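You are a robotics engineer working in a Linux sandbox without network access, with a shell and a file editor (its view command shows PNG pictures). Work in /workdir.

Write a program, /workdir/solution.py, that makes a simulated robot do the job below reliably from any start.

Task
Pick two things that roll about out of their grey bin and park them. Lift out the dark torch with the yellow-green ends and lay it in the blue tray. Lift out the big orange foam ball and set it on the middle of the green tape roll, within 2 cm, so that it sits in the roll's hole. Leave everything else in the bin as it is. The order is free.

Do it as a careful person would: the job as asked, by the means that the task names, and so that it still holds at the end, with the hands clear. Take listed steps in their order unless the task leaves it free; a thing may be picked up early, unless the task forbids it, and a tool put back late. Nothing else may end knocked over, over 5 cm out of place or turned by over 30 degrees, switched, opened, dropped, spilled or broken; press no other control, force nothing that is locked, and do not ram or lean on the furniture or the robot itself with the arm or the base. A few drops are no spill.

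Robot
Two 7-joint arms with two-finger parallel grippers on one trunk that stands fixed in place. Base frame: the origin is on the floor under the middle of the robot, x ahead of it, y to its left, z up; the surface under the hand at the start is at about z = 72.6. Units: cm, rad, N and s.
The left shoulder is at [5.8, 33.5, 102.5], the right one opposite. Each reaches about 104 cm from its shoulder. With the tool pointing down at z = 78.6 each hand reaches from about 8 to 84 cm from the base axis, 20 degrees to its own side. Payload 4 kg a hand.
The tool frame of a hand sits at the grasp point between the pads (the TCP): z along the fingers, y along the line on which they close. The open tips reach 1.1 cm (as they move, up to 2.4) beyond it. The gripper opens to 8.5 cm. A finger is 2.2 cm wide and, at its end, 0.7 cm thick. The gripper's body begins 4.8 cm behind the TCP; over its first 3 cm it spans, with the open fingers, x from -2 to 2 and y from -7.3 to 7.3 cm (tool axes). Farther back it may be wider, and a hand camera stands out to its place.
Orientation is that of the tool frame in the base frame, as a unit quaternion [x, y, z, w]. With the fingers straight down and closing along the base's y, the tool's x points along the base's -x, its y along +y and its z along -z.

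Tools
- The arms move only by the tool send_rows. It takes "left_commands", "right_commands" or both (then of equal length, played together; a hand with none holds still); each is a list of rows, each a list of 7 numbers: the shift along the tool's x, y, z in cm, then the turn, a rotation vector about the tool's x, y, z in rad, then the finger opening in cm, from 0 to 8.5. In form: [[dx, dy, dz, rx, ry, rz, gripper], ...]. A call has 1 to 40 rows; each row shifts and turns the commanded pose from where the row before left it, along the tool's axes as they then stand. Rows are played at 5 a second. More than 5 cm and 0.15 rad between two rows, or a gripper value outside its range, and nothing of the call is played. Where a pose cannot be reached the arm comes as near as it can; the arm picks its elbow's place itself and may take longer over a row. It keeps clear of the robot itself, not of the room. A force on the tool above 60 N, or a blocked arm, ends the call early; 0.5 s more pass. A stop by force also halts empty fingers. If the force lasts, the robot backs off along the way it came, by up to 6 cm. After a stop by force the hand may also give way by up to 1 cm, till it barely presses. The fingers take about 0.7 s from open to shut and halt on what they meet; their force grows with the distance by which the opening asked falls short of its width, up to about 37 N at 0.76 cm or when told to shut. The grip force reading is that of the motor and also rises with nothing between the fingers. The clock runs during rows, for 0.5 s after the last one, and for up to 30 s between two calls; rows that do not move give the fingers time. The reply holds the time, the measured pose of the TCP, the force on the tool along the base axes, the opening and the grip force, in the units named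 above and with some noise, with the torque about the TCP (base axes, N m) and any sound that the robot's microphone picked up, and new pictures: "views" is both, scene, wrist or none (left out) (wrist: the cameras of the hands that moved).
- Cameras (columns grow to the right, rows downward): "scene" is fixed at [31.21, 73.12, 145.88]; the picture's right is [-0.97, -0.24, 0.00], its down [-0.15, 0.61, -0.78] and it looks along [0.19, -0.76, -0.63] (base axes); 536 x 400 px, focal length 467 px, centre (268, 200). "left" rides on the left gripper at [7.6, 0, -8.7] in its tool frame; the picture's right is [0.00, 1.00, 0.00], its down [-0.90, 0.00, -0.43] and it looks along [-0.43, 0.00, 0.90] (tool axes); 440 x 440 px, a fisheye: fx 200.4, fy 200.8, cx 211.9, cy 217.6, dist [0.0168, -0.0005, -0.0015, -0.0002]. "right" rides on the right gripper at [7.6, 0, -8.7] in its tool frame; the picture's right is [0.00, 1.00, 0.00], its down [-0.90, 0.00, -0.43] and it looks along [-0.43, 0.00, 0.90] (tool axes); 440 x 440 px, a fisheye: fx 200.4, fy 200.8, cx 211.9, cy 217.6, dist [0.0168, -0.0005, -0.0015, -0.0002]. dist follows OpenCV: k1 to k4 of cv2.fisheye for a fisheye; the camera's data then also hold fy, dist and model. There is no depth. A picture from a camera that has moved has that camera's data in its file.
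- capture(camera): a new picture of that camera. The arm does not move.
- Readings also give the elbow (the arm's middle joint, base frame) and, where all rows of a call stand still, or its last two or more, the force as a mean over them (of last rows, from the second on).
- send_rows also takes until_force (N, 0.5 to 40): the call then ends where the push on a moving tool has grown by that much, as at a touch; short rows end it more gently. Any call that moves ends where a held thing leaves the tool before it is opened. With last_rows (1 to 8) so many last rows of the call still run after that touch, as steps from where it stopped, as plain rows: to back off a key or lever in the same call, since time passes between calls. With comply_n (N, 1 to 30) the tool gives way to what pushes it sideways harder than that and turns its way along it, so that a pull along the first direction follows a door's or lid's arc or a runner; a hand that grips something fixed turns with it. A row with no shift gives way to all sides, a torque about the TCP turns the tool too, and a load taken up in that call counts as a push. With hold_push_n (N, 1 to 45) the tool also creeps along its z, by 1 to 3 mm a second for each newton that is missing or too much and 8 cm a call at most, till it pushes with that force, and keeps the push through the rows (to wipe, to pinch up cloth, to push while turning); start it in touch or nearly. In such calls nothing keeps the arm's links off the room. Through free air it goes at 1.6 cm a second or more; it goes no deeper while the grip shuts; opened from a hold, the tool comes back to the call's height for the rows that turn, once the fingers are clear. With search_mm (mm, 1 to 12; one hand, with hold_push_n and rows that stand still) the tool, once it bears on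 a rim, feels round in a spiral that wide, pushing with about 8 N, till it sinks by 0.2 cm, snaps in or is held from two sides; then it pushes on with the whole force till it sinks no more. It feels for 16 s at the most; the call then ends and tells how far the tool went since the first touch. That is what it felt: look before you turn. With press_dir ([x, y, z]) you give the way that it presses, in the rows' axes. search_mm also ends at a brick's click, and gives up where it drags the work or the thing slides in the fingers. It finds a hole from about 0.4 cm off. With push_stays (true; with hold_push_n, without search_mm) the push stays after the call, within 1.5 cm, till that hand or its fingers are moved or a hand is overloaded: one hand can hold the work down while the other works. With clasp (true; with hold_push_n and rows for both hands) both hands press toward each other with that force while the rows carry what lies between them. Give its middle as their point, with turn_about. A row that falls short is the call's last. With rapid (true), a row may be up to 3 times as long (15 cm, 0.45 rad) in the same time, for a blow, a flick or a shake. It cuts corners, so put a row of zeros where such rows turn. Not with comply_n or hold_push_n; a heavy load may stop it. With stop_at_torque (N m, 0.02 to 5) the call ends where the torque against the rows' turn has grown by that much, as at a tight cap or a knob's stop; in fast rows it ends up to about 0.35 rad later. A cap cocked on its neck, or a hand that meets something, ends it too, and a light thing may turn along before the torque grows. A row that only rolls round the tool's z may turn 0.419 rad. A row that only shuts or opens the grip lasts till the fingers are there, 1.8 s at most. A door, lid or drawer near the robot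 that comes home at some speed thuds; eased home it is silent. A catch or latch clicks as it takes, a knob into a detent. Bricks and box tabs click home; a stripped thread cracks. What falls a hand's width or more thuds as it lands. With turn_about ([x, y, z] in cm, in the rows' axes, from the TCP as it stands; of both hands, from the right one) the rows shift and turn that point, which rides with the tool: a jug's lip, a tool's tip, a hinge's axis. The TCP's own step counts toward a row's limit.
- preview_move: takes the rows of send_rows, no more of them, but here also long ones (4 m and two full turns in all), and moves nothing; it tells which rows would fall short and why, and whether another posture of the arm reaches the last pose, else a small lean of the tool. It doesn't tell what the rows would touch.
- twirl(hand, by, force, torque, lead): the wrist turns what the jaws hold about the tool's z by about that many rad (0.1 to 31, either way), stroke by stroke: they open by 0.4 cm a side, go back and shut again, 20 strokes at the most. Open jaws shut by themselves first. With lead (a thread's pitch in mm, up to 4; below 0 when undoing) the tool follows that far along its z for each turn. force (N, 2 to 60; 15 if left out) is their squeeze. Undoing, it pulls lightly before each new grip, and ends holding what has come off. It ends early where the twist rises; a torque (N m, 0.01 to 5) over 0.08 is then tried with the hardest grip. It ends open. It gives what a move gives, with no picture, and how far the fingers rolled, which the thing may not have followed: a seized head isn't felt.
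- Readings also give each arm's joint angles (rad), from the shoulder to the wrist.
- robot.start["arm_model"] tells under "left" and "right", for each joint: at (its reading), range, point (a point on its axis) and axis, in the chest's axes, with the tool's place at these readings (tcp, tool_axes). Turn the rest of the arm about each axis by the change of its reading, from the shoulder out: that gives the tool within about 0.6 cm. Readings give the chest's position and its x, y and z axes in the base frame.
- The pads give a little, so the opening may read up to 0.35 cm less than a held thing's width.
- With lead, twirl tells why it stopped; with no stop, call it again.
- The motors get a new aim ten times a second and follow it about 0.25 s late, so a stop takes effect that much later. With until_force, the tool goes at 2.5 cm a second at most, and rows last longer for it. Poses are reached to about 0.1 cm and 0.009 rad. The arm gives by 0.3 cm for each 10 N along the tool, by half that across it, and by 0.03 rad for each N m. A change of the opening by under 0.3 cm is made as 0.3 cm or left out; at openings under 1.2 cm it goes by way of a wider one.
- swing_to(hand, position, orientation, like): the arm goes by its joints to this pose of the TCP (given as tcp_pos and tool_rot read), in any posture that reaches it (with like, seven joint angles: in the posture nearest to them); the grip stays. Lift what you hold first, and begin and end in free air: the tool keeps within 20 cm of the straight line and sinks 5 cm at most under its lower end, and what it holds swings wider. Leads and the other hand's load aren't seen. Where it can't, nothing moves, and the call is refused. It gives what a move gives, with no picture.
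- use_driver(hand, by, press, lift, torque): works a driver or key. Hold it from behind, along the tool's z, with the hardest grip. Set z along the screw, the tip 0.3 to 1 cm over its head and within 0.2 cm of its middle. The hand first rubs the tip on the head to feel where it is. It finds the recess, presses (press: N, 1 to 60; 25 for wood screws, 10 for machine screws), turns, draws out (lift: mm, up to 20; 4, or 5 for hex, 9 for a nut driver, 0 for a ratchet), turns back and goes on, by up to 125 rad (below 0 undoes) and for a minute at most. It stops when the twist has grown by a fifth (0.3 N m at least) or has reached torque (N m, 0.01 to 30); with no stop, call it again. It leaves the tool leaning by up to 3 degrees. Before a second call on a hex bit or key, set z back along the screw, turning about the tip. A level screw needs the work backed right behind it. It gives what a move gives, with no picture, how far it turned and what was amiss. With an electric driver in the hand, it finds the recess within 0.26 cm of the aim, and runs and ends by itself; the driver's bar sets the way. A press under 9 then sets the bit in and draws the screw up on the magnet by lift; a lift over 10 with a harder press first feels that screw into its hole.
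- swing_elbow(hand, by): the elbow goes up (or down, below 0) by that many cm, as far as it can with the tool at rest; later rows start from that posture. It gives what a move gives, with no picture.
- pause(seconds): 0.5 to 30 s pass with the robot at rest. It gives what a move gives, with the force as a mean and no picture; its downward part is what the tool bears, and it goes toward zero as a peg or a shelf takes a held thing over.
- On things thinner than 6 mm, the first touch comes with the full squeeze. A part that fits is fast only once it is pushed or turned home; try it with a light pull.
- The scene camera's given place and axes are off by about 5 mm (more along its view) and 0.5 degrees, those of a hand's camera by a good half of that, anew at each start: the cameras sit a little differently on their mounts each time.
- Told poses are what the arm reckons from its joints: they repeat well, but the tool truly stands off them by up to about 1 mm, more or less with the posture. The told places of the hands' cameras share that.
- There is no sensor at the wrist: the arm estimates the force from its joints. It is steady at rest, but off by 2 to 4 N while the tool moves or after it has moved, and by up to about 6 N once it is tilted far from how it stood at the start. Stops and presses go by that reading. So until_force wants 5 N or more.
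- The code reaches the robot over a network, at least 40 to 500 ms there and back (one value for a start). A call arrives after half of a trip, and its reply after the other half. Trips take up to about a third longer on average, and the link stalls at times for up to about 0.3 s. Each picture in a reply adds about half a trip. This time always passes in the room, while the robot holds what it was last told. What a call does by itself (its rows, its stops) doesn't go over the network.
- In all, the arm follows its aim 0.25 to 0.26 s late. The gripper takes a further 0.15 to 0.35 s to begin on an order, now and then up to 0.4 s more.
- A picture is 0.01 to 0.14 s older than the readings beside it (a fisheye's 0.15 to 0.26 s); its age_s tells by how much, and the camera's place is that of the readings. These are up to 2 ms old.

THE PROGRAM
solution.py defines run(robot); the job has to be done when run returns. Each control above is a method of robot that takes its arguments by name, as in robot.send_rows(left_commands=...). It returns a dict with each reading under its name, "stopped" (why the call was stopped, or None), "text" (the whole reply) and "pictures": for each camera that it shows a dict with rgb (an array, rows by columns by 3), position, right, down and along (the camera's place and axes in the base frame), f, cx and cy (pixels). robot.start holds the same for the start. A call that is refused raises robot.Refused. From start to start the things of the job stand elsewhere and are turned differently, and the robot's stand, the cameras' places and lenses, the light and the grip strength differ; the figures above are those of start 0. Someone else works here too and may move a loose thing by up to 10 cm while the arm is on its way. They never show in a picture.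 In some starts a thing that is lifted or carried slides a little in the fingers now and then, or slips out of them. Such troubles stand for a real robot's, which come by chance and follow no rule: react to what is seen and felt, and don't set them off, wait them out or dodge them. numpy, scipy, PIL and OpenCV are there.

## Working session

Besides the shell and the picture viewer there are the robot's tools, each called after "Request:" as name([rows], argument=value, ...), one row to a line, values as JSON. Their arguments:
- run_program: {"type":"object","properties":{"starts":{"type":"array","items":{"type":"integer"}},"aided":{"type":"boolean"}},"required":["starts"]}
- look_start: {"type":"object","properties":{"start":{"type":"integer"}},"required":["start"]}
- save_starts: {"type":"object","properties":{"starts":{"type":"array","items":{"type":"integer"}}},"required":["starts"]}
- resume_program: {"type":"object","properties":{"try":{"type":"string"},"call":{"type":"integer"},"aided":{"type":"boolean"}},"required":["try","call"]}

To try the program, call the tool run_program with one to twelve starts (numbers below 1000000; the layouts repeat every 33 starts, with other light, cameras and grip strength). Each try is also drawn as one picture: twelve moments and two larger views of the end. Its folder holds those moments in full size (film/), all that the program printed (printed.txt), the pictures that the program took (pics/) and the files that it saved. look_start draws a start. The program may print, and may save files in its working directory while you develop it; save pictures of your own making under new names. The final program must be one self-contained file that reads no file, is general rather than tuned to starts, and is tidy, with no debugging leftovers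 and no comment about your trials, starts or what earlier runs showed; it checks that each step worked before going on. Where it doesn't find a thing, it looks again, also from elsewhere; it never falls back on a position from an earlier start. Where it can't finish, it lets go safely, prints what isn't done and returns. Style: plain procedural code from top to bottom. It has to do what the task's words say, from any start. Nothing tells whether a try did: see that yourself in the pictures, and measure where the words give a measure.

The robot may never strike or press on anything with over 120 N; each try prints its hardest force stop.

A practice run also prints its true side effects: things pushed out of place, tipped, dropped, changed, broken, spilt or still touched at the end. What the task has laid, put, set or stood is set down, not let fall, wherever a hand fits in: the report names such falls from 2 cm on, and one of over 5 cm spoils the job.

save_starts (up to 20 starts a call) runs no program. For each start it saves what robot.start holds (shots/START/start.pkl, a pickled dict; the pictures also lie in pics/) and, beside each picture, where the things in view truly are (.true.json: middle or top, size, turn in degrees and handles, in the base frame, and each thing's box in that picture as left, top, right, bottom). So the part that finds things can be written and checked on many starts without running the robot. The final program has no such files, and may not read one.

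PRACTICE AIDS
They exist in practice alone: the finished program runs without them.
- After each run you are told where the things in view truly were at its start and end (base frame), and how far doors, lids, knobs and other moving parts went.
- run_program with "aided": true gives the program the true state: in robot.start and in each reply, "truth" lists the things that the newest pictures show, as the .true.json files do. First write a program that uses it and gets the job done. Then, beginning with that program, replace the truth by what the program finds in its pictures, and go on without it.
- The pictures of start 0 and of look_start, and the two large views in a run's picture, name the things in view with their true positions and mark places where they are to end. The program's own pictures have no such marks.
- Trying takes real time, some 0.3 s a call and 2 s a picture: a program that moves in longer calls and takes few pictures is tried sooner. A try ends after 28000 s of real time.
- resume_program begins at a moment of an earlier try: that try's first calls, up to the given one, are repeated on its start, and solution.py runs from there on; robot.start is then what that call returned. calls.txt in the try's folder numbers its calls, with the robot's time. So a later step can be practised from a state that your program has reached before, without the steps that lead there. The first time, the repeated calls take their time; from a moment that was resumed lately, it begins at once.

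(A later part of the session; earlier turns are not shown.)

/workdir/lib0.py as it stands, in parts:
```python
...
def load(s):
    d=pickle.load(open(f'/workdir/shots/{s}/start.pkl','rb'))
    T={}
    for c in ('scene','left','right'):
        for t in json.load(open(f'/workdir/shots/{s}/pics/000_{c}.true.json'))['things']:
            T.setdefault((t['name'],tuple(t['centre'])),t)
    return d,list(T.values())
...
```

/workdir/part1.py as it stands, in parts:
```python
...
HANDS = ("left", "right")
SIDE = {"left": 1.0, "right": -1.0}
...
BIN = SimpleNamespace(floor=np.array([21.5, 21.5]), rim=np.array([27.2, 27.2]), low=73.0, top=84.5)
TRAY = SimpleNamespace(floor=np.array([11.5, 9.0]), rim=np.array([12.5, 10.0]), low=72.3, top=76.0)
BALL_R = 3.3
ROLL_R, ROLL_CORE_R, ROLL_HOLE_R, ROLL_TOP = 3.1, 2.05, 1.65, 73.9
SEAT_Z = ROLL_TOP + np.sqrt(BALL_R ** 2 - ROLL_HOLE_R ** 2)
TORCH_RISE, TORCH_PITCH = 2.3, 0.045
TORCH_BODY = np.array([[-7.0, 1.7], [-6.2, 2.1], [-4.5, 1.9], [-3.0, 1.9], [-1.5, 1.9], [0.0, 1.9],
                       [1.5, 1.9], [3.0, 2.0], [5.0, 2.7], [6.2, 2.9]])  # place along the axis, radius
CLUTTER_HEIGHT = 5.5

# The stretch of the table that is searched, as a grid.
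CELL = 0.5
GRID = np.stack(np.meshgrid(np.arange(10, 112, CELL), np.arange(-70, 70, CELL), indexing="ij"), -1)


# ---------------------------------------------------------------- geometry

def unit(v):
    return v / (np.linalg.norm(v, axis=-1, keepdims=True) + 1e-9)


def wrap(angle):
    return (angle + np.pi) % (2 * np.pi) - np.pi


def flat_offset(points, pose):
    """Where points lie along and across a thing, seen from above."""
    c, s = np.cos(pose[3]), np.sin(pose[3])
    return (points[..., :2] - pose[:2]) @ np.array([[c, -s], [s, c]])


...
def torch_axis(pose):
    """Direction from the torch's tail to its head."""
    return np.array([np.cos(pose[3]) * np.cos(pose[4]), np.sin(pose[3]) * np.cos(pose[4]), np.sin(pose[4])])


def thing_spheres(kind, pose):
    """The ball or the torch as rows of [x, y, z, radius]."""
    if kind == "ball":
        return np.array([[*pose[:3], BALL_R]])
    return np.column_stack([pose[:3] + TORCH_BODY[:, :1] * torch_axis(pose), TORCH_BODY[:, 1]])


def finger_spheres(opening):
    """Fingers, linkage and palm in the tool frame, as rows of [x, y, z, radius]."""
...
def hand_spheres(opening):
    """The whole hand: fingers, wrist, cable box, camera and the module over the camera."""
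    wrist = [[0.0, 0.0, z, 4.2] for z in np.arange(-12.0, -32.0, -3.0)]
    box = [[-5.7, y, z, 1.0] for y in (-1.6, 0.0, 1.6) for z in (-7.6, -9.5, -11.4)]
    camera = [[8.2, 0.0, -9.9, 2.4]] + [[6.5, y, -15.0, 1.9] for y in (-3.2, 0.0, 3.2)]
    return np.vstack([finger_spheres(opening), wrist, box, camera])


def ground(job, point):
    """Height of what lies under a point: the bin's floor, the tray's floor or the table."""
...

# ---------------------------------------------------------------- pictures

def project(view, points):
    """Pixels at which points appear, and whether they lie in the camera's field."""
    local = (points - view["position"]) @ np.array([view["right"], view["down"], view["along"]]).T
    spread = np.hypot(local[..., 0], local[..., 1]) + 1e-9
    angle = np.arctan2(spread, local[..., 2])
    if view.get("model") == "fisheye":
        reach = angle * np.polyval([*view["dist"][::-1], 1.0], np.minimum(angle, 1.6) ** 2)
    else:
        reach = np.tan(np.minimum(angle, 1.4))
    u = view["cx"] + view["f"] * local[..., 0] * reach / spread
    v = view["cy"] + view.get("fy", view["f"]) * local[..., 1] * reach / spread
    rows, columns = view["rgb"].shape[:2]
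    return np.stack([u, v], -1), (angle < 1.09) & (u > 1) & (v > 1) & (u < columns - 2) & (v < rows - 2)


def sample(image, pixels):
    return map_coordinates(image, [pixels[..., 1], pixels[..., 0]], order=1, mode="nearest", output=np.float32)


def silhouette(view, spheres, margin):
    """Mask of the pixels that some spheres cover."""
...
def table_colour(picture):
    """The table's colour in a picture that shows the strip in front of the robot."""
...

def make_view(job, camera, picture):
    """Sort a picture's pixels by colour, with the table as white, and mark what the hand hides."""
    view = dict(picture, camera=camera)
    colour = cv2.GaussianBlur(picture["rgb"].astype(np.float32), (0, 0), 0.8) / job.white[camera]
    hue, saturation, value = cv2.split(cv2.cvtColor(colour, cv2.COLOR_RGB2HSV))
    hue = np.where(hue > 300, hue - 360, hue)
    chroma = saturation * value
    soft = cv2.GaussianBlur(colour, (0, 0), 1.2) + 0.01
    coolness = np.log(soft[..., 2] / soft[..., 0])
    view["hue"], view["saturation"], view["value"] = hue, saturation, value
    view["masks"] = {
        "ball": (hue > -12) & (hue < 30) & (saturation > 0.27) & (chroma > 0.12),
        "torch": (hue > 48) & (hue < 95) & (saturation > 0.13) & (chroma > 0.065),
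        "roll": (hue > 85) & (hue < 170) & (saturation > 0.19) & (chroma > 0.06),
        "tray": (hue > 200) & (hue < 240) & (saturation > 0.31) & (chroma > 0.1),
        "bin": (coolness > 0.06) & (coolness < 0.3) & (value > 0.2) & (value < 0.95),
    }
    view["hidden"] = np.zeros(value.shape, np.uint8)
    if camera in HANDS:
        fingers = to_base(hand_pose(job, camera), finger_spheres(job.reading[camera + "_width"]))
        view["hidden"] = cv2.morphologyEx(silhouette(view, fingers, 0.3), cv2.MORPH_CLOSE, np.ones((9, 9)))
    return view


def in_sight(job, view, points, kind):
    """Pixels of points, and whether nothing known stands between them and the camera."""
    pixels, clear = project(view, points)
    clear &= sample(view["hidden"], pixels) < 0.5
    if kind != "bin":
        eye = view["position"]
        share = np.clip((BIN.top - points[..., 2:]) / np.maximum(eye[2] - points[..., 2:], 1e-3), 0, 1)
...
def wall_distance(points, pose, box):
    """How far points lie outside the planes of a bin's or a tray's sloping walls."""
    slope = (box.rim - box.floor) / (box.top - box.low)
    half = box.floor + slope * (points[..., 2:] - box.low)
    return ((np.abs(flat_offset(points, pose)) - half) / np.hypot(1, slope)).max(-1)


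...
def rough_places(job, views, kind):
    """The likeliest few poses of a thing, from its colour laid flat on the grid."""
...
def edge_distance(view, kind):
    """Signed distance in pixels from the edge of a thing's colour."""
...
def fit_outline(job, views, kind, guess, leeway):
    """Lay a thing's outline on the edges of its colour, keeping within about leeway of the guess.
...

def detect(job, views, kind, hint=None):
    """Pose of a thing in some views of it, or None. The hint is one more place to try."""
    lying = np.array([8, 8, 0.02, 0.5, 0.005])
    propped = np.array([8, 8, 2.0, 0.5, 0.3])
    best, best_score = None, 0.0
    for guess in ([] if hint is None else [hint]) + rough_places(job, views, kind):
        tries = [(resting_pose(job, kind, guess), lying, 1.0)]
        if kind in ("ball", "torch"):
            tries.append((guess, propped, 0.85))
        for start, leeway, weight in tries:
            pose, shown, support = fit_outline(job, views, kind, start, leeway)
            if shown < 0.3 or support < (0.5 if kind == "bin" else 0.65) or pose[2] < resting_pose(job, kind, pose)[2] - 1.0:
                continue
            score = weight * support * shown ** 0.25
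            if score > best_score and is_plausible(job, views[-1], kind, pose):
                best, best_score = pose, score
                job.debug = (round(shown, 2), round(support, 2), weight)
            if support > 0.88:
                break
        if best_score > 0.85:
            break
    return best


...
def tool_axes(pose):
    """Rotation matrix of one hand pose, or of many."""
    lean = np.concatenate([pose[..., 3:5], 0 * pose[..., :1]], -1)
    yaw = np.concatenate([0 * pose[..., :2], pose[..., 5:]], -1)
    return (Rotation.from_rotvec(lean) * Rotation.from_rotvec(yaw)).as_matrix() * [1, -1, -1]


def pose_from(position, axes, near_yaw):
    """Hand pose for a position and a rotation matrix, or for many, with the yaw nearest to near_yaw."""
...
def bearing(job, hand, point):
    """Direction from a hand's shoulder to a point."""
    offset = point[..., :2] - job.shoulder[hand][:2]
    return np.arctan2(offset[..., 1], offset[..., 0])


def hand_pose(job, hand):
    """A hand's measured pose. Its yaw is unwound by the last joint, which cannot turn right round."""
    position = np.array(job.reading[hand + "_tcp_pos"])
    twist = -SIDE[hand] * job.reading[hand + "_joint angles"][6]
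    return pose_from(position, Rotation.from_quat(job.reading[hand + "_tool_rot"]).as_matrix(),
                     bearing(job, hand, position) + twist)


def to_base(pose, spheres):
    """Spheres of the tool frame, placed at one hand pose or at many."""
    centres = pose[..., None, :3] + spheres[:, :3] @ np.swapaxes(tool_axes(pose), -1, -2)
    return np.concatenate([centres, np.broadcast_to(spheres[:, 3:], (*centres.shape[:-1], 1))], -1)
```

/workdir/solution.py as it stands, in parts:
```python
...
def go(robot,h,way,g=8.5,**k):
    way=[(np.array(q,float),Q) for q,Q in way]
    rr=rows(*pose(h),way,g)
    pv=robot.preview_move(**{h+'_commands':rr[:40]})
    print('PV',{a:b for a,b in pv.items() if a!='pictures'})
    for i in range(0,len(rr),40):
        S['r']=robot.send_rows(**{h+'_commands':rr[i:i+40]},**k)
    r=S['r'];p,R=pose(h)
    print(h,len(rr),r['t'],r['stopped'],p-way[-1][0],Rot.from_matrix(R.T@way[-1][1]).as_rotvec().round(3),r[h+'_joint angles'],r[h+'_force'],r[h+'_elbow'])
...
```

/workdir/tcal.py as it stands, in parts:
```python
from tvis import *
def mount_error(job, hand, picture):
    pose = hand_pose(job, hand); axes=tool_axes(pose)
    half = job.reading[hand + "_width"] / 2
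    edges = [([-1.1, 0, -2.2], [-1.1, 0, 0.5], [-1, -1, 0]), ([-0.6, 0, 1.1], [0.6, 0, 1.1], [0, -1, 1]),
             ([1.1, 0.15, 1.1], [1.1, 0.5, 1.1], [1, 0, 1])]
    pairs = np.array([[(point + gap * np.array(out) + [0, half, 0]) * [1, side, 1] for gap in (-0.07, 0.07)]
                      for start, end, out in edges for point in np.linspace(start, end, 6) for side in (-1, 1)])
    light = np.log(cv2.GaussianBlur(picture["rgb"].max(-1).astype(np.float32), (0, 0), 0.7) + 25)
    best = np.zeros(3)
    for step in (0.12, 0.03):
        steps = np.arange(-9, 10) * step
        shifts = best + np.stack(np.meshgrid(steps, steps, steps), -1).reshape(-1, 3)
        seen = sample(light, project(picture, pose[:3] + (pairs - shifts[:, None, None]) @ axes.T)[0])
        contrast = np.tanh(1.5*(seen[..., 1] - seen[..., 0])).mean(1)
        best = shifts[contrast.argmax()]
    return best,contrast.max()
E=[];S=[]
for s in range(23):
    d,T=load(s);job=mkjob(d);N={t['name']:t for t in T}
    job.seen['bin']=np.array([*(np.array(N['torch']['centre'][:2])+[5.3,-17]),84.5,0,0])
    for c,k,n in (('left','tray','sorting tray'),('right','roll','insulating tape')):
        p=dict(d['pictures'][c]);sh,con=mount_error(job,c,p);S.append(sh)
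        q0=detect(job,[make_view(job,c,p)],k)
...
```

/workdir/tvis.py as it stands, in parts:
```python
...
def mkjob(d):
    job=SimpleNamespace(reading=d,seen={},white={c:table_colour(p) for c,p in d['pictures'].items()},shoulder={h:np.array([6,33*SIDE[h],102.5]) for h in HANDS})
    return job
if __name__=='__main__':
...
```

```bash
cd /workdir; python3 - <<'E'
s=open('part1.py').read()
s=s.replace('''CLUTTER_HEIGHT = 5.5
''','''CLUTTER_HEIGHT = 5.5

# How each thing is handled.
GOAL = {"torch": "tray", "ball": "roll"}
OPEN = {"torch": 6.0, "ball": 8.5}
SHUT = {"torch": 2.0, "ball": 5.5}
SAFE_Z = 93.0  # from this height on, a hand and its load clear the bin's rim
WRIST_BACK = 31.0  # from the TCP back to the wrist joint
''')
s=s.replace('''def make_view(job, camera, picture):
    """Sort a picture's pixels by colour, with the table as white, and mark what the hand hides."""
    view = dict(picture, camera=camera)
''','''def mount_error(job, hand, picture):
    """How far a hand's camera sits off its told place, in tool axes, from where the open pads appear."""
    pose, half = hand_pose(job, hand), job.reading[hand + "_width"] / 2
    edges = [([-1.1, 0, -2.2], [-1.1, 0, 0.5], [-1, -1, 0]), ([-0.6, 0, 1.1], [0.6, 0, 1.1], [0, -1, 1]),
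             ([1.1, 0.15, 1.1], [1.1, 0.5, 1.1], [1, 0, 1])]
    pairs = np.array([[(point + gap * np.array(outward) + [0, half, 0]) * [1, side, 1] for gap in (-0.07, 0.07)]
                      for start, end, outward in edges for point in np.linspace(start, end, 6) for side in (-1, 1)])
    light = np.log(cv2.GaussianBlur(picture["rgb"].max(-1).astype(np.float32), (0, 0), 0.7) + 25)
    best = np.zeros(3)
    for step in (0.12, 0.03):
        steps = np.arange(-9, 10) * step
        shifts = best + np.stack(np.meshgrid(steps, steps, steps), -1).reshape(-1, 3)
        pixels, _ = project(picture, pose[:3] + (pairs - shifts[:, None, None]) @ tool_axes(pose).T)
        contrast = np.tanh(1.5 * np.diff(sample(light, pixels))).mean((1, 2))
        best = shifts[contrast.argmax()]
    return best * [1, 1, 0.75] if contrast.max() > 0.4 else np.zeros(3)


def make_view(job, camera, picture):
    """Sort a picture's pixels by colour, with the table as white, and mark what the hand hides."""
    view = dict(picture, camera=camera)
''')
s=s.replace('''        fingers = to_base(hand_pose(job, camera), finger_spheres(job.reading[camera + "_width"]))
''','''        pose = hand_pose(job, camera)
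        view["position"] = picture["position"] + tool_axes(pose) @ job.mount[camera]
        fingers = to_base(pose, finger_spheres(job.reading[camera + "_width"]))
''')
s=s.replace('''    return view


def in_sight''','''    return view


def hiding(view, kind, pose):
    """A view in which what the ball or the torch covers counts as hidden."""
    return dict(view, hidden=view["hidden"] | silhouette(view, thing_spheres(kind, pose), 0.3))


def in_sight''')
s=s.replace('''    if kind == "ball":
        return np.array([*pose[:2], ground(job, pose) + BALL_R, 0.0, 0.0])
''','''    if kind == "ball":
        seated = "roll" in job.seen and np.linalg.norm(pose[:2] - job.seen["roll"][:2]) < 2.0
        return np.array([*pose[:2], SEAT_Z if seated else ground(job, pose) + BALL_R, 0.0, 0.0])
''')
s=s.replace('''def detect(job, views, kind, hint=None):
    """Pose of a thing in some views of it, or None. The hint is one more place to try."""''','''def detect(job, views, kind, least_shown=0.3):
    """Pose of a thing in some views of it, or None. The place where it was last seen is tried first."""''')
s=s.replace('''    for guess in ([] if hint is None else [hint]) + rough_places(job, views, kind):''','''    for guess in ([job.seen[kind]] if kind in job.seen else []) + rough_places(job, views, kind):''')
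s=s.replace("if shown < 0.3 or","if shown < least_shown or")
s=s.replace("job.debug = (round(shown, 2), round(support, 2), weight)","job.debug = (float(round(shown, 2)), float(round(support, 2)), weight)  #DBG")
open('part1.py','w').write(s)
E
cat > part2.py <<'E'


def wrist_reach(job, hand, pose):
    """Distance from the shoulder to the wrist at one hand pose, or at many."""
    return np.linalg.norm(pose[..., :3] - WRIST_BACK * tool_axes(pose)[..., 2] - job.shoulder[hand], axis=-1)


def backed_off(pose, distance):
    """Hand poses drawn back along the fingers."""
    shift = tool_axes(pose)[..., 2] * np.asarray(distance)[..., None]
    return np.concatenate([pose[..., :3] - shift, pose[..., 3:]], -1)


def gate(pose):
    """Hand poses drawn back along the fingers up to the safe height."""
    return backed_off(pose, np.maximum(SAFE_Z - pose[..., 2], 0) / -tool_axes(pose)[..., 2, 2])


def upright_at(job, hand, position):
    """A hand pose at a position that leans no more than the arm's reach demands."""
    heading = bearing(job, hand, position)
    for lean in np.arange(0, 0.95, 0.05):
        pose = np.array([*position, lean * np.sin(heading), -lean * np.cos(heading), heading / 2])
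        if wrist_reach(job, hand, pose) < 68:
            break
    return pose


def rows_along(start, poses, opening, pace, turn_pace=0.13):
    """Rows that take a hand from start through some poses, easing in and out of each leg."""
    rows = []
    for end in poses:
        change = end - start
        span = max(np.linalg.norm(change[:3]) / pace, (np.linalg.norm(change[3:5]) + abs(change[5])) / turn_pace)
        count = int(np.ceil(span)) + (2 if span > 1 else 1)
        speeds = np.minimum(3, np.minimum(np.arange(1, count + 1), np.arange(count, 0, -1)))
        stations = start + np.append(0, np.cumsum(speeds))[:, None] / speeds.sum() * change
        axes = tool_axes(stations)
        for i in range(count):
            shift = axes[i].T @ (stations[i + 1, :3] - stations[i, :3])
            turn = Rotation.from_matrix(axes[i].T @ axes[i + 1]).as_rotvec()
            rows.append([*shift.tolist(), *turn.tolist(), opening])
        start = end
    return rows


def send(job, hand, rows, **options):
    """Play rows; False if the robot stopped them or refused them."""
    for first in range(0, len(rows), 40):
        try:
            job.reading = job.robot.send_rows(**{hand + "_commands": rows[first:first + 40]}, **options)
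        except job.robot.Refused as refusal:
            print(f"{hand} hand: move refused: {refusal}")
            return False
        dbg_reading(job, hand)  #DBG
        if job.reading["stopped"]:
            return False
    return True


def move(job, hand, poses, pace=3.5, **options):
    """Take a hand through some poses; True if it got to the last."""
    played = send(job, hand, rows_along(hand_pose(job, hand), poses, job.opening[hand], pace), **options)
    miss = hand_pose(job, hand) - poses[-1]
    dbg("   move", hand, "to", poses[-1], "miss", miss) if np.abs(miss[:3]).max() > 0.15 else 0  #DBG
    return played and np.linalg.norm(miss[:3]) < 0.6 and np.linalg.norm(miss[3:]) < 0.05


def can_follow(job, hand, poses):
    """Ask the robot whether a hand can go through some poses."""
    rows = rows_along(hand_pose(job, hand), poses, job.opening[hand], 8.0, 0.3)
    try:
        text = job.robot.preview_move(**{hand + "_commands": rows[:40]})["text"]
    except job.robot.Refused:
        return False
    dbg("   preview", text) if "short" in text else 0  #DBG
    return "fall short" not in text


def set_fingers(job, hand, *openings):
    job.opening[hand] = openings[-1]
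    send(job, hand, [[0.0] * 6 + [float(opening)] for opening in (*openings, openings[-1])])


def way_to(job, hand, pose):
    """Poses from where a hand is to a pose in free air: first back along the fingers, if it is low."""
    here = hand_pose(job, hand)
    return [pose] if here[2] > SAFE_Z - 1 else [gate(here), pose]


def travel(job, hand, pose):
    """Go to a pose in free air, by the joints if the straight way is out of the arm's range."""
    way = way_to(job, hand, pose)
    if can_follow(job, hand, way):
        return move(job, hand, way, 3.0 if job.load else 4.0)
    if len(way) > 1:
        move(job, hand, way[:1], 3.0)
    if hand_pose(job, hand)[2] < SAFE_Z - 3:
        return False
    raised = [hand_pose(job, hand) + [0, 0, 4, 0, 0, 0], pose + [0, 0, 4, 0, 0, 0]]
    move(job, hand, raised[:1])
    try:
        job.reading = job.robot.swing_to(hand=hand, position=raised[1][:3].tolist(),
                                         orientation=Rotation.from_matrix(tool_axes(pose)).as_quat().tolist())
    except job.robot.Refused as refusal:
        dbg("swing refused", refusal)  #DBG
        return False
    dbg("swung", job.reading["stopped"], hand_pose(job, hand), pose)  #DBG
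    here = hand_pose(job, hand)
    return move(job, hand, [np.append(pose[:5], here[5] + wrap(pose[5] - here[5]))])


def park(job, hand):
    """Put a hand out to its own side, clear of the work."""
    pose = upright_at(job, hand, np.array([38.0, 55.0 * SIDE[hand], 102.0]))
    if np.linalg.norm(hand_pose(job, hand) - pose) > 1.0:
        travel(job, hand, pose)


# ---------------------------------------------------------------- looking

def look(job, camera):
    """A new view. If the hand holds something, see how it now lies in the fingers and mark it as hidden."""
    picture = job.robot.capture(camera=camera)
    view = make_view(job, camera, picture["pictures"][camera])
    dbg_look(job, camera, picture)  #DBG
    if job.load and camera == job.load.hand:
        pose, shown, support = fit_outline(job, [view], job.load.kind, load_pose(job), np.array([2, 2, 2, 0.3, 0.5]))
        dbg("   in hand", pose - load_pose(job), round(shown, 2), round(support, 2))  #DBG
        job.load.in_view = shown > 0.2 and support > 0.6 and np.linalg.norm(pose[:3] - load_pose(job)[:3]) < 5.0
        if job.load.in_view:
            note_load(job, pose)
        view = hiding(view, job.load.kind, load_pose(job))
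    if camera in HANDS:
        job.views.append(view)
        del job.views[:-2]
    return view


def notice(job, view, kind, least_shown=0.3):
    """Look for a thing in a view and remember where it is."""
    pose = detect(job, [view], kind, least_shown)
    dbg_notice(job, kind, pose, view)  #DBG
    if pose is not None:
        job.seen[kind] = pose
    return pose is not None


def look_at(job, hand, spot, height=103.0):
    """A view from over a spot on the table, or from as near to it as this hand comes."""
    across = SIDE[hand] * np.clip(SIDE[hand] * spot[1], -25, 55)
    position = np.array([np.clip(spot[0] - 8, 30, 74), across, height])
    travel(job, hand, upright_at(job, hand, position))
    return look(job, hand)


def find(job, hand, kind):
    """Look for a thing where it was last seen, then with the other cameras, then all over the table."""
    if kind in job.seen and notice(job, look_at(job, hand, job.seen[kind]), kind):
        return True
    for camera in ("scene", *HANDS):
        if notice(job, look(job, camera), kind) and notice(job, look_at(job, hand, job.seen[kind]), kind):
            return True
    rows = (35, 50) if kind in ("tray", "roll") else (35, 58, 82)
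    spots = np.array([[x, y * SIDE[hand]] for x in rows for y in (-25, 0, 25, 50)], float)
    origin = job.seen.get(kind, hand_pose(job, hand))[:2]
    for spot in spots[np.argsort(np.linalg.norm(spots - origin, axis=1))]:
        if job.load and not is_held(job):
            break
        if notice(job, look_at(job, hand, spot, 99.0), kind):
            return True
    return False


def find_bin(job, views):
    """Place the bin from some views."""
    pose = detect(job, views, "bin", 0.2)
    dbg("   bin", pose, getattr(job, "debug", 0))  #DBG
    if pose is not None:
        job.seen["bin"] = pose
    return pose is not None


# ---------------------------------------------------------------- the thing in the hand

def note_load(job, pose):
    """Keep the pose of the held thing in the tool frame; the pads centre it between them."""
    hand = hand_pose(job, job.load.hand)
    job.load.centre = (pose[:3] - hand[:3]) @ tool_axes(hand) * [1, 0, 1]
    job.load.axis = unit(torch_axis(pose) @ tool_axes(hand) * [1, 0, 1])


def load_pose(job):
    hand = hand_pose(job, job.load.hand)
    axis = tool_axes(hand) @ job.load.axis
    return np.array([*(hand[:3] + tool_axes(hand) @ job.load.centre), np.arctan2(axis[1], axis[0]), np.arcsin(axis[2])])


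def load_spheres(job):
    """The held thing in the tool frame."""
    if job.load.kind == "ball":
        return np.array([[*job.load.centre, BALL_R]])
    return np.column_stack([job.load.centre + TORCH_BODY[:, :1] * job.load.axis, TORCH_BODY[:, 1]])


def is_held(job):
    """Whether the fingers still bear on the load; the soft ball also has to show between them."""
    width = job.reading[job.load.hand + "_width"]
    if job.load.kind == "torch":
        return 2.8 < width < 5.6
    return job.load.in_view and np.linalg.norm(job.load.centre) < 3.5


# ---------------------------------------------------------------- choosing a hand pose

def grid_of(*axes):
    return np.stack(np.meshgrid(*axes, indexing="ij"), -1).reshape(-1, len(axes))


def bin_gap(job, spheres, from_inside):
    """Gaps between spheres and the bin, for a hand that works inside it or beside it."""
    sign = -1 if from_inside else 1
    points = spheres[..., :3]
    beside_wall = sign * wall_distance(points, job.seen["bin"], BIN)
    beside_rim = sign * (np.abs(flat_offset(points, job.seen["bin"])) - BIN.rim).max(-1)
    over_rim = np.hypot(np.maximum(beside_rim, 0), points[..., 2] - BIN.top)
    return np.where(points[..., 2] > BIN.top, over_rim, beside_wall) - spheres[..., 3]


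def tray_gap(job, spheres):
    beside = wall_distance(spheres[..., :3], job.seen["tray"], TRAY)
    return np.hypot(beside, np.maximum(spheres[..., 2] - TRAY.top, 0)) - spheres[..., 3]


def roll_gap(job, spheres):
    beside = np.linalg.norm(spheres[..., :2] - job.seen["roll"][:2], axis=-1) - ROLL_R
    return np.hypot(np.maximum(beside, 0), np.maximum(spheres[..., 2] - ROLL_TOP, 0)) - spheres[..., 3]


def clutter_view(job, view, kind):
    """A view with a mask of the loose things other than the one in question: what is coloured, white or black."""
    value = view["value"]
    around = cv2.medianBlur(np.clip(value * 160, 0, 255).astype(np.uint8), 51) / 160
    mask = ((view["saturation"] > 0.26) & (value > 0.2)) | (value > 1.3 * around + 0.05) | (value < 0.55 * around)
    own = silhouette(view, thing_spheres(kind, job.seen[kind]), 0.6) if kind in OPEN else \
        cv2.dilate(view["masks"][kind].astype(np.uint8), np.ones((9, 9)))
    mask &= (own | cv2.dilate(view["hidden"], np.ones((7, 7)))) == 0
    return dict(view, masks={"clutter": cv2.morphologyEx(mask.astype(np.uint8), cv2.MORPH_OPEN, np.ones((3, 3)))})


def clutter_risk(job, spheres, floor, kind):
    """How deep spheres go into the room that loose things may fill, judged from the last two views."""
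    lowness = np.clip(1 - (spheres[..., 2] - spheres[..., 3] - floor) / CLUTTER_HEIGHT, 0, 1)
    low = spheres[lowness > 0]
    gap = np.full(len(low), -np.inf)
    for view in job.views:
        pixels, clear = in_sight(job, view, low[:, :3], kind)
        cm_per_pixel = np.linalg.norm(low[:, :3] - view["position"], axis=1) / view["f"]
        apart = sample(edge_distance(clutter_view(job, view, kind), "clutter"), pixels) * cm_per_pixel - low[:, 3]
        gap = np.where(clear, np.maximum(gap, apart), gap)
    risk = np.zeros(lowness.shape)
    risk[lowness > 0] = np.where(np.isfinite(gap), np.clip(0.8 - gap, 0, 2.5), 0)
    return (risk * lowness).max(-1)


def shortfall(gap, least, ample):
    """Cost of a gap: none if it is ample, one at the least that will do, and ruled out below that."""
    return np.where(gap < least, np.inf, (np.maximum(ample - gap, 0) / (ample - least)) ** 2)


def best_pose(job, hand, poses, costs, kind):
    """Of some hand poses at a thing, the cheapest that the arm reaches along the fingers with room all round."""
    opening = OPEN[job.load.kind if job.load else kind]
    twist = np.abs(poses[:, 5] - bearing(job, hand, poses))
    reach = np.array([wrist_reach(job, hand, poses), wrist_reach(job, hand, gate(poses))])
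    costs = (costs + 1.5 * np.linalg.norm(poses[:, 3:5], axis=1) ** 2 + 0.15 * twist ** 2 + shortfall(2.4 - twist, 0, 0.3)
             + shortfall(71.5 - reach.max(0), 0, 4) + shortfall(reach.min(0) - 26, 0, 5))
    if job.aim is not None:
        costs = costs + 0.4 * np.tanh(4 * np.linalg.norm(poses[:, 3:] - job.aim[3:], axis=1))
    keep = np.argsort(costs)[:min(np.isfinite(costs).sum(), 4000)]
    poses, costs = poses[keep], costs[keep]
    if not len(poses):
        return None

    target = job.seen[kind]
    floor, inside = ground(job, target), wall_distance(target[:3], job.seen["bin"], BIN) < 0
    body = np.vstack([hand_spheres(opening), finger_spheres(opening - 2.3)[:16]])
    placed = to_base(poses, body)
    costs += shortfall((placed[..., 2] - placed[..., 3]).min(1) - floor, 0.3, 1.0)
    if not inside:
        for obstacle, gap in (("tray", tray_gap), ("roll", roll_gap)):
            if obstacle in job.seen:
                costs += shortfall(gap(job, placed).min(1), 0.2, 1.2)
    if kind == "torch":
        torch, palm = thing_spheres(kind, target), placed[:, body[:, 2] < -4.5, None]
        apart = np.linalg.norm(palm[..., :3] - torch[:, :3], axis=-1) - palm[..., 3] - torch[:, 3]
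        costs += shortfall(apart.min((1, 2)), 0.4, 1.2)
    keep = np.isfinite(costs)
    poses, costs, placed = poses[keep], costs[keep], placed[keep]
    if not len(poses):
        return None
    costs += 2.5 * clutter_risk(job, placed, floor, kind)
    if job.load:
        placed = np.concatenate([placed, to_base(poses, load_spheres(job))], 1)
    backward = np.append(-tool_axes(poses)[:, :, 2], np.zeros((len(poses), 1)), 1)[:, None]
    gaps = np.min([bin_gap(job, placed + back * backward, inside).min(1) for back in (0, 2, 4, 6.5, 9.5, 13)], 0)
    costs += 2 * shortfall(gaps, 0.5, 2.5 if inside else 3.5)

    for _ in range(8):
        best = costs.argmin()
        if not np.isfinite(costs[best]):
            break
        dbg("   plan", kind, poses[best], "cost %.2f gap %.1f reach %.1f" % (costs[best], gaps[best], wrist_reach(job, hand, poses[best])), "clutter", clutter_risk(job, placed[best:best + 1, :len(body)], floor, kind))  #DBG
        if can_follow(job, hand, way_to(job, hand, gate(poses[best])) + [poses[best]]):
            return poses[best]
        costs[np.linalg.norm(poses[:, 3:] - poses[best, 3:], axis=1) < 0.22] = np.inf
    return None


def attitudes(job, hand, point):
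    """Leans and yaws for a hand at a round thing."""
    leans = grid_of(np.arange(-0.96, 1, 0.08), np.arange(-0.96, 1, 0.08))
    leans = leans[np.linalg.norm(leans, axis=1) < 0.97]
    yaws = bearing(job, hand, point) + np.arange(-2.25, 2.3, 0.25)
    return np.array([[0, 0, 0, *lean, yaw] for lean in leans for yaw in yaws])


def plan_grasp(job, hand, kind):
    """The hand pose at which to shut the fingers on the ball or on the torch's barrel, behind its button."""
    target = job.seen[kind]
    if kind == "ball":
        poses = attitudes(job, hand, target) + [*target[:3], 0, 0, 0]
        return best_pose(job, hand, np.vstack([backed_off(poses, 0.1), backed_off(poses, 0.7)]),
                         np.repeat([0.0, 0.5], len(poses)), kind)
    end, roll, pitch, back = grid_of([0, np.pi], np.arange(-0.7, 0.71, 0.07), np.arange(-0.8, 0.81, 0.1), [0.6, 0.9, 1.2]).T
    turns = (Rotation.from_euler("ZY", [target[3], -target[4]]) * Rotation.from_euler("XYZ", np.column_stack([roll, pitch, end])))
    axes = turns.as_matrix() * [1, -1, -1]
    positions = target[:3] - 0.7 * torch_axis(target) - back[:, None] * axes[..., 2]
    return best_pose(job, hand, pose_from(positions, axes, bearing(job, hand, target)), pitch ** 2 + back - 0.6, kind)


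def plan_release(job, hand, goal):
    """The hand pose at which the load rests on the roll's hole or on the tray's floor."""
    target = job.seen[goal]
    if goal == "roll":
        poses = attitudes(job, hand, target)
        poses[:, :3] = [*target[:2], SEAT_Z] - tool_axes(poses) @ job.load.centre
        return best_pose(job, hand, poses, np.zeros(len(poses)), goal)
    shifts = [-2.0, 0.0, 2.0]
    yaw, roll, x, y = grid_of(target[3] + np.arange(0, 2 * np.pi, np.pi / 18), np.arange(-0.6, 0.61, 0.15), shifts, shifts).T
    sideways = np.array([0, -np.sign(job.load.axis[0]), 0])
    torch_in_tool = np.column_stack([job.load.axis, sideways, np.cross(job.load.axis, sideways)])
    lying = Rotation.from_euler("ZYX", np.column_stack([yaw, np.full_like(yaw, -TORCH_PITCH), roll])).as_matrix()
    axes = lying @ torch_in_tool.T
    middles = np.column_stack([target[0] + x, target[1] + y, np.full_like(x, TRAY.low + TORCH_RISE)])
    poses = pose_from(middles - axes @ job.load.centre, axes, bearing(job, hand, target))
    torch = to_base(poses, load_spheres(job))
    room = (-wall_distance(torch[..., :3], target, TRAY) - torch[..., 3]).min(1)
    costs = shortfall(room, 0.7, 3.2) + 0.06 * (x ** 2 + y ** 2) + 0.6 * np.sin(yaw - target[3]) ** 2
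    return best_pose(job, hand, poses, costs, goal)


# ---------------------------------------------------------------- picking up and setting down

def has_moved(kind, before, after, limit):
    turn = 0.0 if kind in ("ball", "roll") else abs(np.sin(after[3] - before[3]))
    return np.linalg.norm(after[:3] - before[:3]) > limit or turn > 0.12 * limit


def close_in(job, hand, kind, plan, stand_off):
    """Bring a hand to stand_off short of the planned pose at a thing, watching the thing on the way.

    Returns the pose that is left to go to, or None.
    """
    job.aim = None
    for _ in range(8):
        pose = plan(job, hand, kind)
        if pose is None:
            return None
        job.aim, before = pose, job.seen[kind]
        miss = hand_pose(job, hand) - gate(pose)
        at_gate = np.linalg.norm(miss[:3]) < 3.0 and np.linalg.norm(miss[3:]) < 0.2
        if at_gate:
            arrived = move(job, hand, [gate(pose), backed_off(pose, stand_off)], 2.0, until_force=12)
        else:
            arrived = travel(job, hand, gate(pose))
        view = look(job, hand)
        if job.load and not is_held(job):
            return None
        in_place = notice(job, view, kind, 0.2)
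        if at_gate and arrived and in_place and not has_moved(kind, before, job.seen[kind], 1.5):
            shift = job.seen[kind][:3] - before[:3]
            return pose + [*shift, 0, 0, 0]
        if not in_place and not find(job, hand, kind):
            return None
    return None


def pick(job, hand, kind):
    """Grasp a thing and lift it to the safe height; True if it is then in the hand."""
    set_fingers(job, hand, OPEN[kind])
    pose = close_in(job, hand, kind, plan_grasp, 5.5)
    if pose is None:
        return False
    expected = job.seen[kind]
    if not move(job, hand, [backed_off(pose, 5.5), pose], 1.0, until_force=10):
        print(f"The hand met something on its way down to the {kind}.")
        return False
    if not notice(job, look(job, hand), kind, 0.2) or has_moved(kind, expected, job.seen[kind], 1.3):
        print(f"The {kind} is no longer between the fingers.")
        return False
    set_fingers(job, hand, OPEN[kind] - 1.0, OPEN[kind] - 1.7, SHUT[kind])
    job.load = SimpleNamespace(hand=hand, kind=kind, in_view=False)
    note_load(job, job.seen[kind])
    look(job, hand)
    if not is_held(job):
        return False
    inside = wall_distance(expected[:3], job.seen["bin"], BIN) < 0
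    clear = pose + [0, 0, 4.5, 0, 0, 0] if inside else backed_off(pose, 4.5)
    if move(job, hand, [clear], 1.0):
        move(job, hand, [gate(pose)], 2.5)
    look(job, hand)
    return is_held(job)


def set_down(job, hand, kind):
    """Carry the load to its goal, lower it till it touches and let go."""
    goal = GOAL[kind]
    for _ in range(4):
        if goal not in job.seen and not find(job, hand, goal):
            return False
        pose = close_in(job, hand, goal, plan_release, 4.5 if kind == "ball" else 6.5)
        if pose is None:
            return False
        expected = job.seen[goal]
        if kind == "ball":
            pose[:3] = [*expected[:2], SEAT_Z] - tool_axes(pose) @ job.load.centre
        move(job, hand, [backed_off(pose, 4.0), backed_off(pose, 0.8), pose - [0, 0, 0.8, 0, 0, 0]], 0.4, until_force=6)
        height = hand_pose(job, hand)[2] - pose[2]
        view = look(job, hand)
        dbg("   touch at", height)  #DBG
        if not is_held(job):
            return False
        if height < 1.2 and notice(job, view, goal, 0.1) and not has_moved(goal, expected, job.seen[goal], 1.5):
            release(job, hand)
            return True
        move(job, hand, [gate(hand_pose(job, hand))], 2.0)
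        if not notice(job, look(job, hand), goal) and not find(job, hand, goal):
            return False
    return False


def release(job, hand):
    """Open the fingers slowly and draw the hand back."""
    kind, width = job.load.kind, job.reading[hand + "_width"]
    job.seen[kind], job.load = load_pose(job), None
    set_fingers(job, hand, *np.linspace(min(width + 0.4, OPEN[kind]), OPEN[kind], 4).tolist())
    here = hand_pose(job, hand)
    move(job, hand, [backed_off(here, 5.0)], 1.2)
    move(job, hand, [gate(here)])


def is_parked(job, hand, kind):
    """Check from the side that a thing rests at its goal."""
    goal = GOAL[kind]
    if kind not in job.seen or goal not in job.seen:
        return False
    for aside in ([4, 17], [4, -17], [0, 0]) if kind == "ball" else ([2, 0], [4, 14], [4, -14]):
        spot = job.seen[goal][:2] + [aside[0], aside[1] * SIDE[hand]]
        view = look_at(job, hand, spot, SAFE_Z + 1)
        if notice(job, view, kind) and notice(job, hiding(view, kind, job.seen[kind]), goal, 0.15):
            pose, target = job.seen[kind], job.seen[goal]
            if kind == "ball":
                return np.linalg.norm(pose[:2] - target[:2]) < 1.5
            torch = thing_spheres(kind, pose)
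            return (wall_distance(torch[:, :3], target, TRAY) < -1.0).all() and pose[2] < TRAY.top
    return False


def do_step(job, kind):
    """Move one thing to its goal, starting afresh from wherever it lies if something goes wrong."""
    for attempt in range(7):
        where = job.seen.get(kind, job.seen["bin"])[:3]
        hands = sorted(HANDS, key=lambda hand: np.linalg.norm(job.shoulder[hand] - where))
        hand, other = hands
        park(job, other)
        if not find(job, hand, kind):
            continue
        find_bin(job, job.first_views + job.views[-1:])
        if pick(job, hand, kind) and set_down(job, hand, kind):
            if is_parked(job, hand, kind):
                return True
        dbg("attempt failed")  #DBG
        if job.load:
            job.seen[kind], job.load = load_pose(job), None
            set_fingers(job, hand, OPEN[kind])
    return False


def run(robot):
    start = robot.start
    job = SimpleNamespace(robot=robot, reading=start, seen={}, views=[], load=None, aim=None)
    job.shoulder = {hand: np.array(start["chest position"]) + [6.0, 33.0 * SIDE[hand], 0.0] for hand in HANDS}
    job.opening = {hand: 8.5 for hand in HANDS}
    job.white = {camera: table_colour(picture) for camera, picture in start["pictures"].items()}
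    job.mount = {hand: mount_error(job, hand, start["pictures"][hand]) for hand in HANDS}
    views = {camera: make_view(job, camera, picture) for camera, picture in start["pictures"].items()}
    job.first_views = [views[hand] for hand in HANDS]
    dbg_look(job, None, start)  #DBG
    find_bin(job, job.first_views)
    for kind, cameras in (("tray", HANDS), ("torch", HANDS), ("roll", HANDS[::-1]), ("ball", HANDS[::-1])):
        any(notice(job, views[camera], kind) for camera in (*cameras, "scene"))
    for kind in ("torch", "ball"):
        print(kind, do_step(job, kind))
    for hand in HANDS:
        park(job, hand)
E
cat > dbg.py <<'E'


import pickle
np.set_printoptions(precision=2, suppress=True, linewidth=200)
NAMES = {"ball": "big foam ball", "torch": "torch", "roll": "insulating tape", "tray": "sorting tray"}
def dbg(*a):
    print(*a)
def dbg_reading(job, hand):
    r = job.reading
    extra = [l for l in r["text"].split("\n") if not l.startswith(("left_", "right_", "t:", "chest")) and "joints allow" not in l]
    print("t%.0f" % r["t"], hand[0], hand_pose(job, hand), "F", r[hand + "_force"], "w", r[hand + "_width"], r[hand + "_finger_force"], r["stopped"] or "", *extra)
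def dbg_look(job, camera, reply):
    job.count = getattr(job, "count", -1) + 1
    job.truth = {t["name"]: t for t in reply.get("truth", [])}
    keep = {k: v for k, v in vars(job).items() if k in ("seen", "white", "mount", "shoulder", "load", "opening", "truth")}
    keep["reading"] = {k: v for k, v in job.reading.items() if k not in ("pictures", "truth")}
    pickle.dump((keep, camera, reply["pictures"]), open("look%03d.pkl" % job.count, "wb"))
def dbg_notice(job, kind, pose, view):
    t = job.truth.get(NAMES[kind])
    print("   #%d" % job.count, view["camera"], kind, pose, job.debug if pose is not None else "", ("truth", t["centre"], t["yaw"]) if t else "")
E
cat > mk.sh <<'E'
#!/bin/bash
cd /workdir
if [ "$1" = final ]; then cat part1.py part2.py | grep -v '#DBG$' > solution.py; else cat part1.py part2.py dbg.py > solution.py; fi
python3 -m py_compile solution.py
E
chmod +x mk.sh; ./mk.sh; sed -i 's/    return job/    job.mount={h:mount_error(job,h,d["pictures"][h]) for h in HANDS}\n    return job/' tvis.py
```

```text
(no output)
```

Request:
run_program(starts=[9], aided=true)

```text
start 9: the program ran to its end; ended at 507 s after 355 calls; force stops 0; side effects: ball orange on the floor; ball orange was dropped, not set down; picture: runs/004_start9/film.png
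truly, at the start (base frame, cm): torch middle [70.7, 23.0, 75.3], turned -4.0 degrees; sorting tray middle [34.3, 18.8, 74.0], turned 70.0 degrees; big foam ball middle [92.0, -11.8, 76.3], turned -141.0 degrees; insulating tape middle [42.6, -10.7, 72.9], turned 119.0 degrees; stacking cup middle [62.0, -8.0, 75.1], turned -90.0 degrees; pill bottle lid middle [58.3, 14.5, 77.7], turned 110.0 degrees; toy block middle [58.4, 23.2, 74.5], turned -62.0 degrees; pill bottle middle [58.3, 14.5, 75.5], turned 110.0 degrees; long toy block middle [72.5, -9.5, 74.5], turned -75.0 degrees; sleeved eraser middle [66.5, 3.5, 73.6], turned -40.0 degrees; marker cap middle [78.9, -2.2, 73.9], turned 158.0 degrees; long toy block middle [58.0, -44.0, 73.5], turned -65.0 degrees; marker middle [80.9, 2.5, 73.7], turned 158.0 degrees
truly, at the end (base frame, cm): torch middle [70.2, 23.2, 75.3], turned -2.0 degrees; sorting tray middle [34.3, 18.8, 74.0], turned 70.0 degrees; insulating tape middle [42.6, -10.7, 72.9], turned 119.0 degrees; clip box middle [55.5, -52.2, 73.3], turned -10.0 degrees; long toy block middle [58.0, -44.0, 73.5], turned -65.0 degrees; kitchen scale tare button middle [56.4, -72.0, 73.9], slid to -0.0 (shut 0.0, open 0.2); kitchen scale middle [65.0, -66.5, 72.9], turned -90.0 degrees
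truly, parts that move: kitchen scale tare button slides from 0 (shut) to 2 (open) mm: -0 at the start, -0 to -0 on the way, -0 at the end; torch button slides from 0 (shut) to 2 (open) mm: -0 at the start, -0 to -0 on the way, -0 at the end; tape measure tab slides from 0 (shut) to 110 (open) mm: -0 at the start, -0 to -0 on the way, -0 at the end; peg jaw turns from 0 (shut) to 22 (open) degrees: -0 at the start, -0 to -0 on the way, -0 at the end; SCAN button slides from 0 (shut) to 2 (open) mm: -0 at the start, -0 to -0 on the way, -0 at the end; CAL button slides from 0 (shut) to 2 (open) mm: -0 at the start, -0 to -0 on the way, -0 at the end; CLR button slides from 0 (shut) to 2 (open) mm: -0 at the start, -0 to -0 on the way, -0 at the end; console power switch turns from -22 (shut) to 22 (open) degrees: -22 at the start, -22 to -22 on the way, -22 at the end
, 1.6, 0.0] w 8.53 0.1 
   #110 right ball None  
t439 r [74.02 25.12 99.19  0.58 -0.68  0.35] F [-1.8, 3.4, -0.8] w 8.53 0.1 
   move right to [74.   25.   99.    0.58 -0.68  0.35] miss [ 0.02  0.12  0.19 -0.    0.   -0.  ]
   #111 right ball None  
t446 r [ 74.02 -49.95  98.65  -0.06  -0.24  -0.13] F [-0.9, 0.5, -1.1] w 8.53 0.0 
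   move right to [ 74.   -50.    99.    -0.06  -0.24  -0.12] miss [ 0.02  0.05 -0.35  0.    0.   -0.  ]
   #112 right ball None  
t450 r [ 30.85 -10.81 102.99   0.    -0.     0.37] F [0.5, 0.4, 2.8] w 8.53 0.1 
   move right to [ 31.07 -10.64 103.     0.    -0.     0.36] miss [-0.22 -0.17 -0.01  0.   -0.    0.  ]
   #113 right ball None  
   #114 scene ball None  
   #115 left ball None  
   #116 right ball None  
t454 r [30.06 -0.01 98.99 -0.    0.01  0.47] F [-2.5, 0.5, 1.2] w 8.53 0.0 
   #117 right ball None  
t457 r [ 29.95 -24.98  98.96   0.     0.     0.16] F [0.1, 2.1, -0.2] w 8.53 0.0 
   #118 right ball None  
t460 r [50.05  0.04 99.03 -0.01 -0.    0.33] F [0.3, 0.9, -0.4] w 8.53 0.1 
   #119 right ball None  
t463 r [ 49.9  -25.1   98.9    0.01   0.     0.09] F [0.9, 2.3, -0.8] w 8.53 0.1 
   #120 right ball None  
t468 r [30.09 25.09 98.78  0.04 -0.02  0.59] F [1.0, -0.8, 1.7] w 8.53 0.1 
   move right to [30.   25.   99.    0.05 -0.02  0.59] miss [ 0.09  0.09 -0.22 -0.   -0.   -0.  ]
   #121 right ball None  
t473 r [ 30.01 -50.02  98.98   0.     0.    -0.31] F [-0.6, 3.5, 0.7] w 8.53 0.0 
   #122 right ball None  
t480 r [49.81 25.08 98.81  0.28 -0.21  0.47] F [-1.3, 1.2, 1.0] w 8.53 0.1 
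   move right to [50.   25.   99.    0.28 -0.21  0.46] miss [-0.19  0.08 -0.19 -0.   -0.    0.  ]
   #123 right ball None  
t486 r [ 49.87 -50.02  98.94   0.01  -0.    -0.19] F [-0.7, 4.0, -0.2] w 8.53 0.0 
   #124 right ball None  
t491 r [73.97 -0.07 98.71  0.19 -0.4   0.22] F [-3.1, 0.2, 0.4] w 8.53 0.0 
   move right to [74.   -0.   99.    0.2  -0.4   0.23] miss [-0.03 -0.07 -0.29 -0.01  0.   -0.  ]
   #125 right ball None  
t494 r [ 74.05 -25.01  98.91   0.03  -0.21   0.06] F [0.9, 0.8, 0.3] w 8.53 0.1 
   #126 right ball None  
t498 r [73.97 25.   98.77  0.58 -0.68  0.35] F [-2.1, -0.1, -0.5] w 8.53 0.0 
   move right to [74.   25.   99.    0.58 -0.68  0.35] miss [-0.03  0.   -0.23 -0.    0.01  0.  ]
   #127 right ball None  
t504 r [ 73.99 -49.98  98.96  -0.06  -0.24  -0.12] F [-1.2, 1.2, -0.2] w 8.53 0.1 
   #128 right ball None  
ball False
t507 r [ 37.92 -54.9  101.98   0.    -0.01  -0.3 ] F [-0.7, 3.2, 1.5] w 8.53 0.2
```

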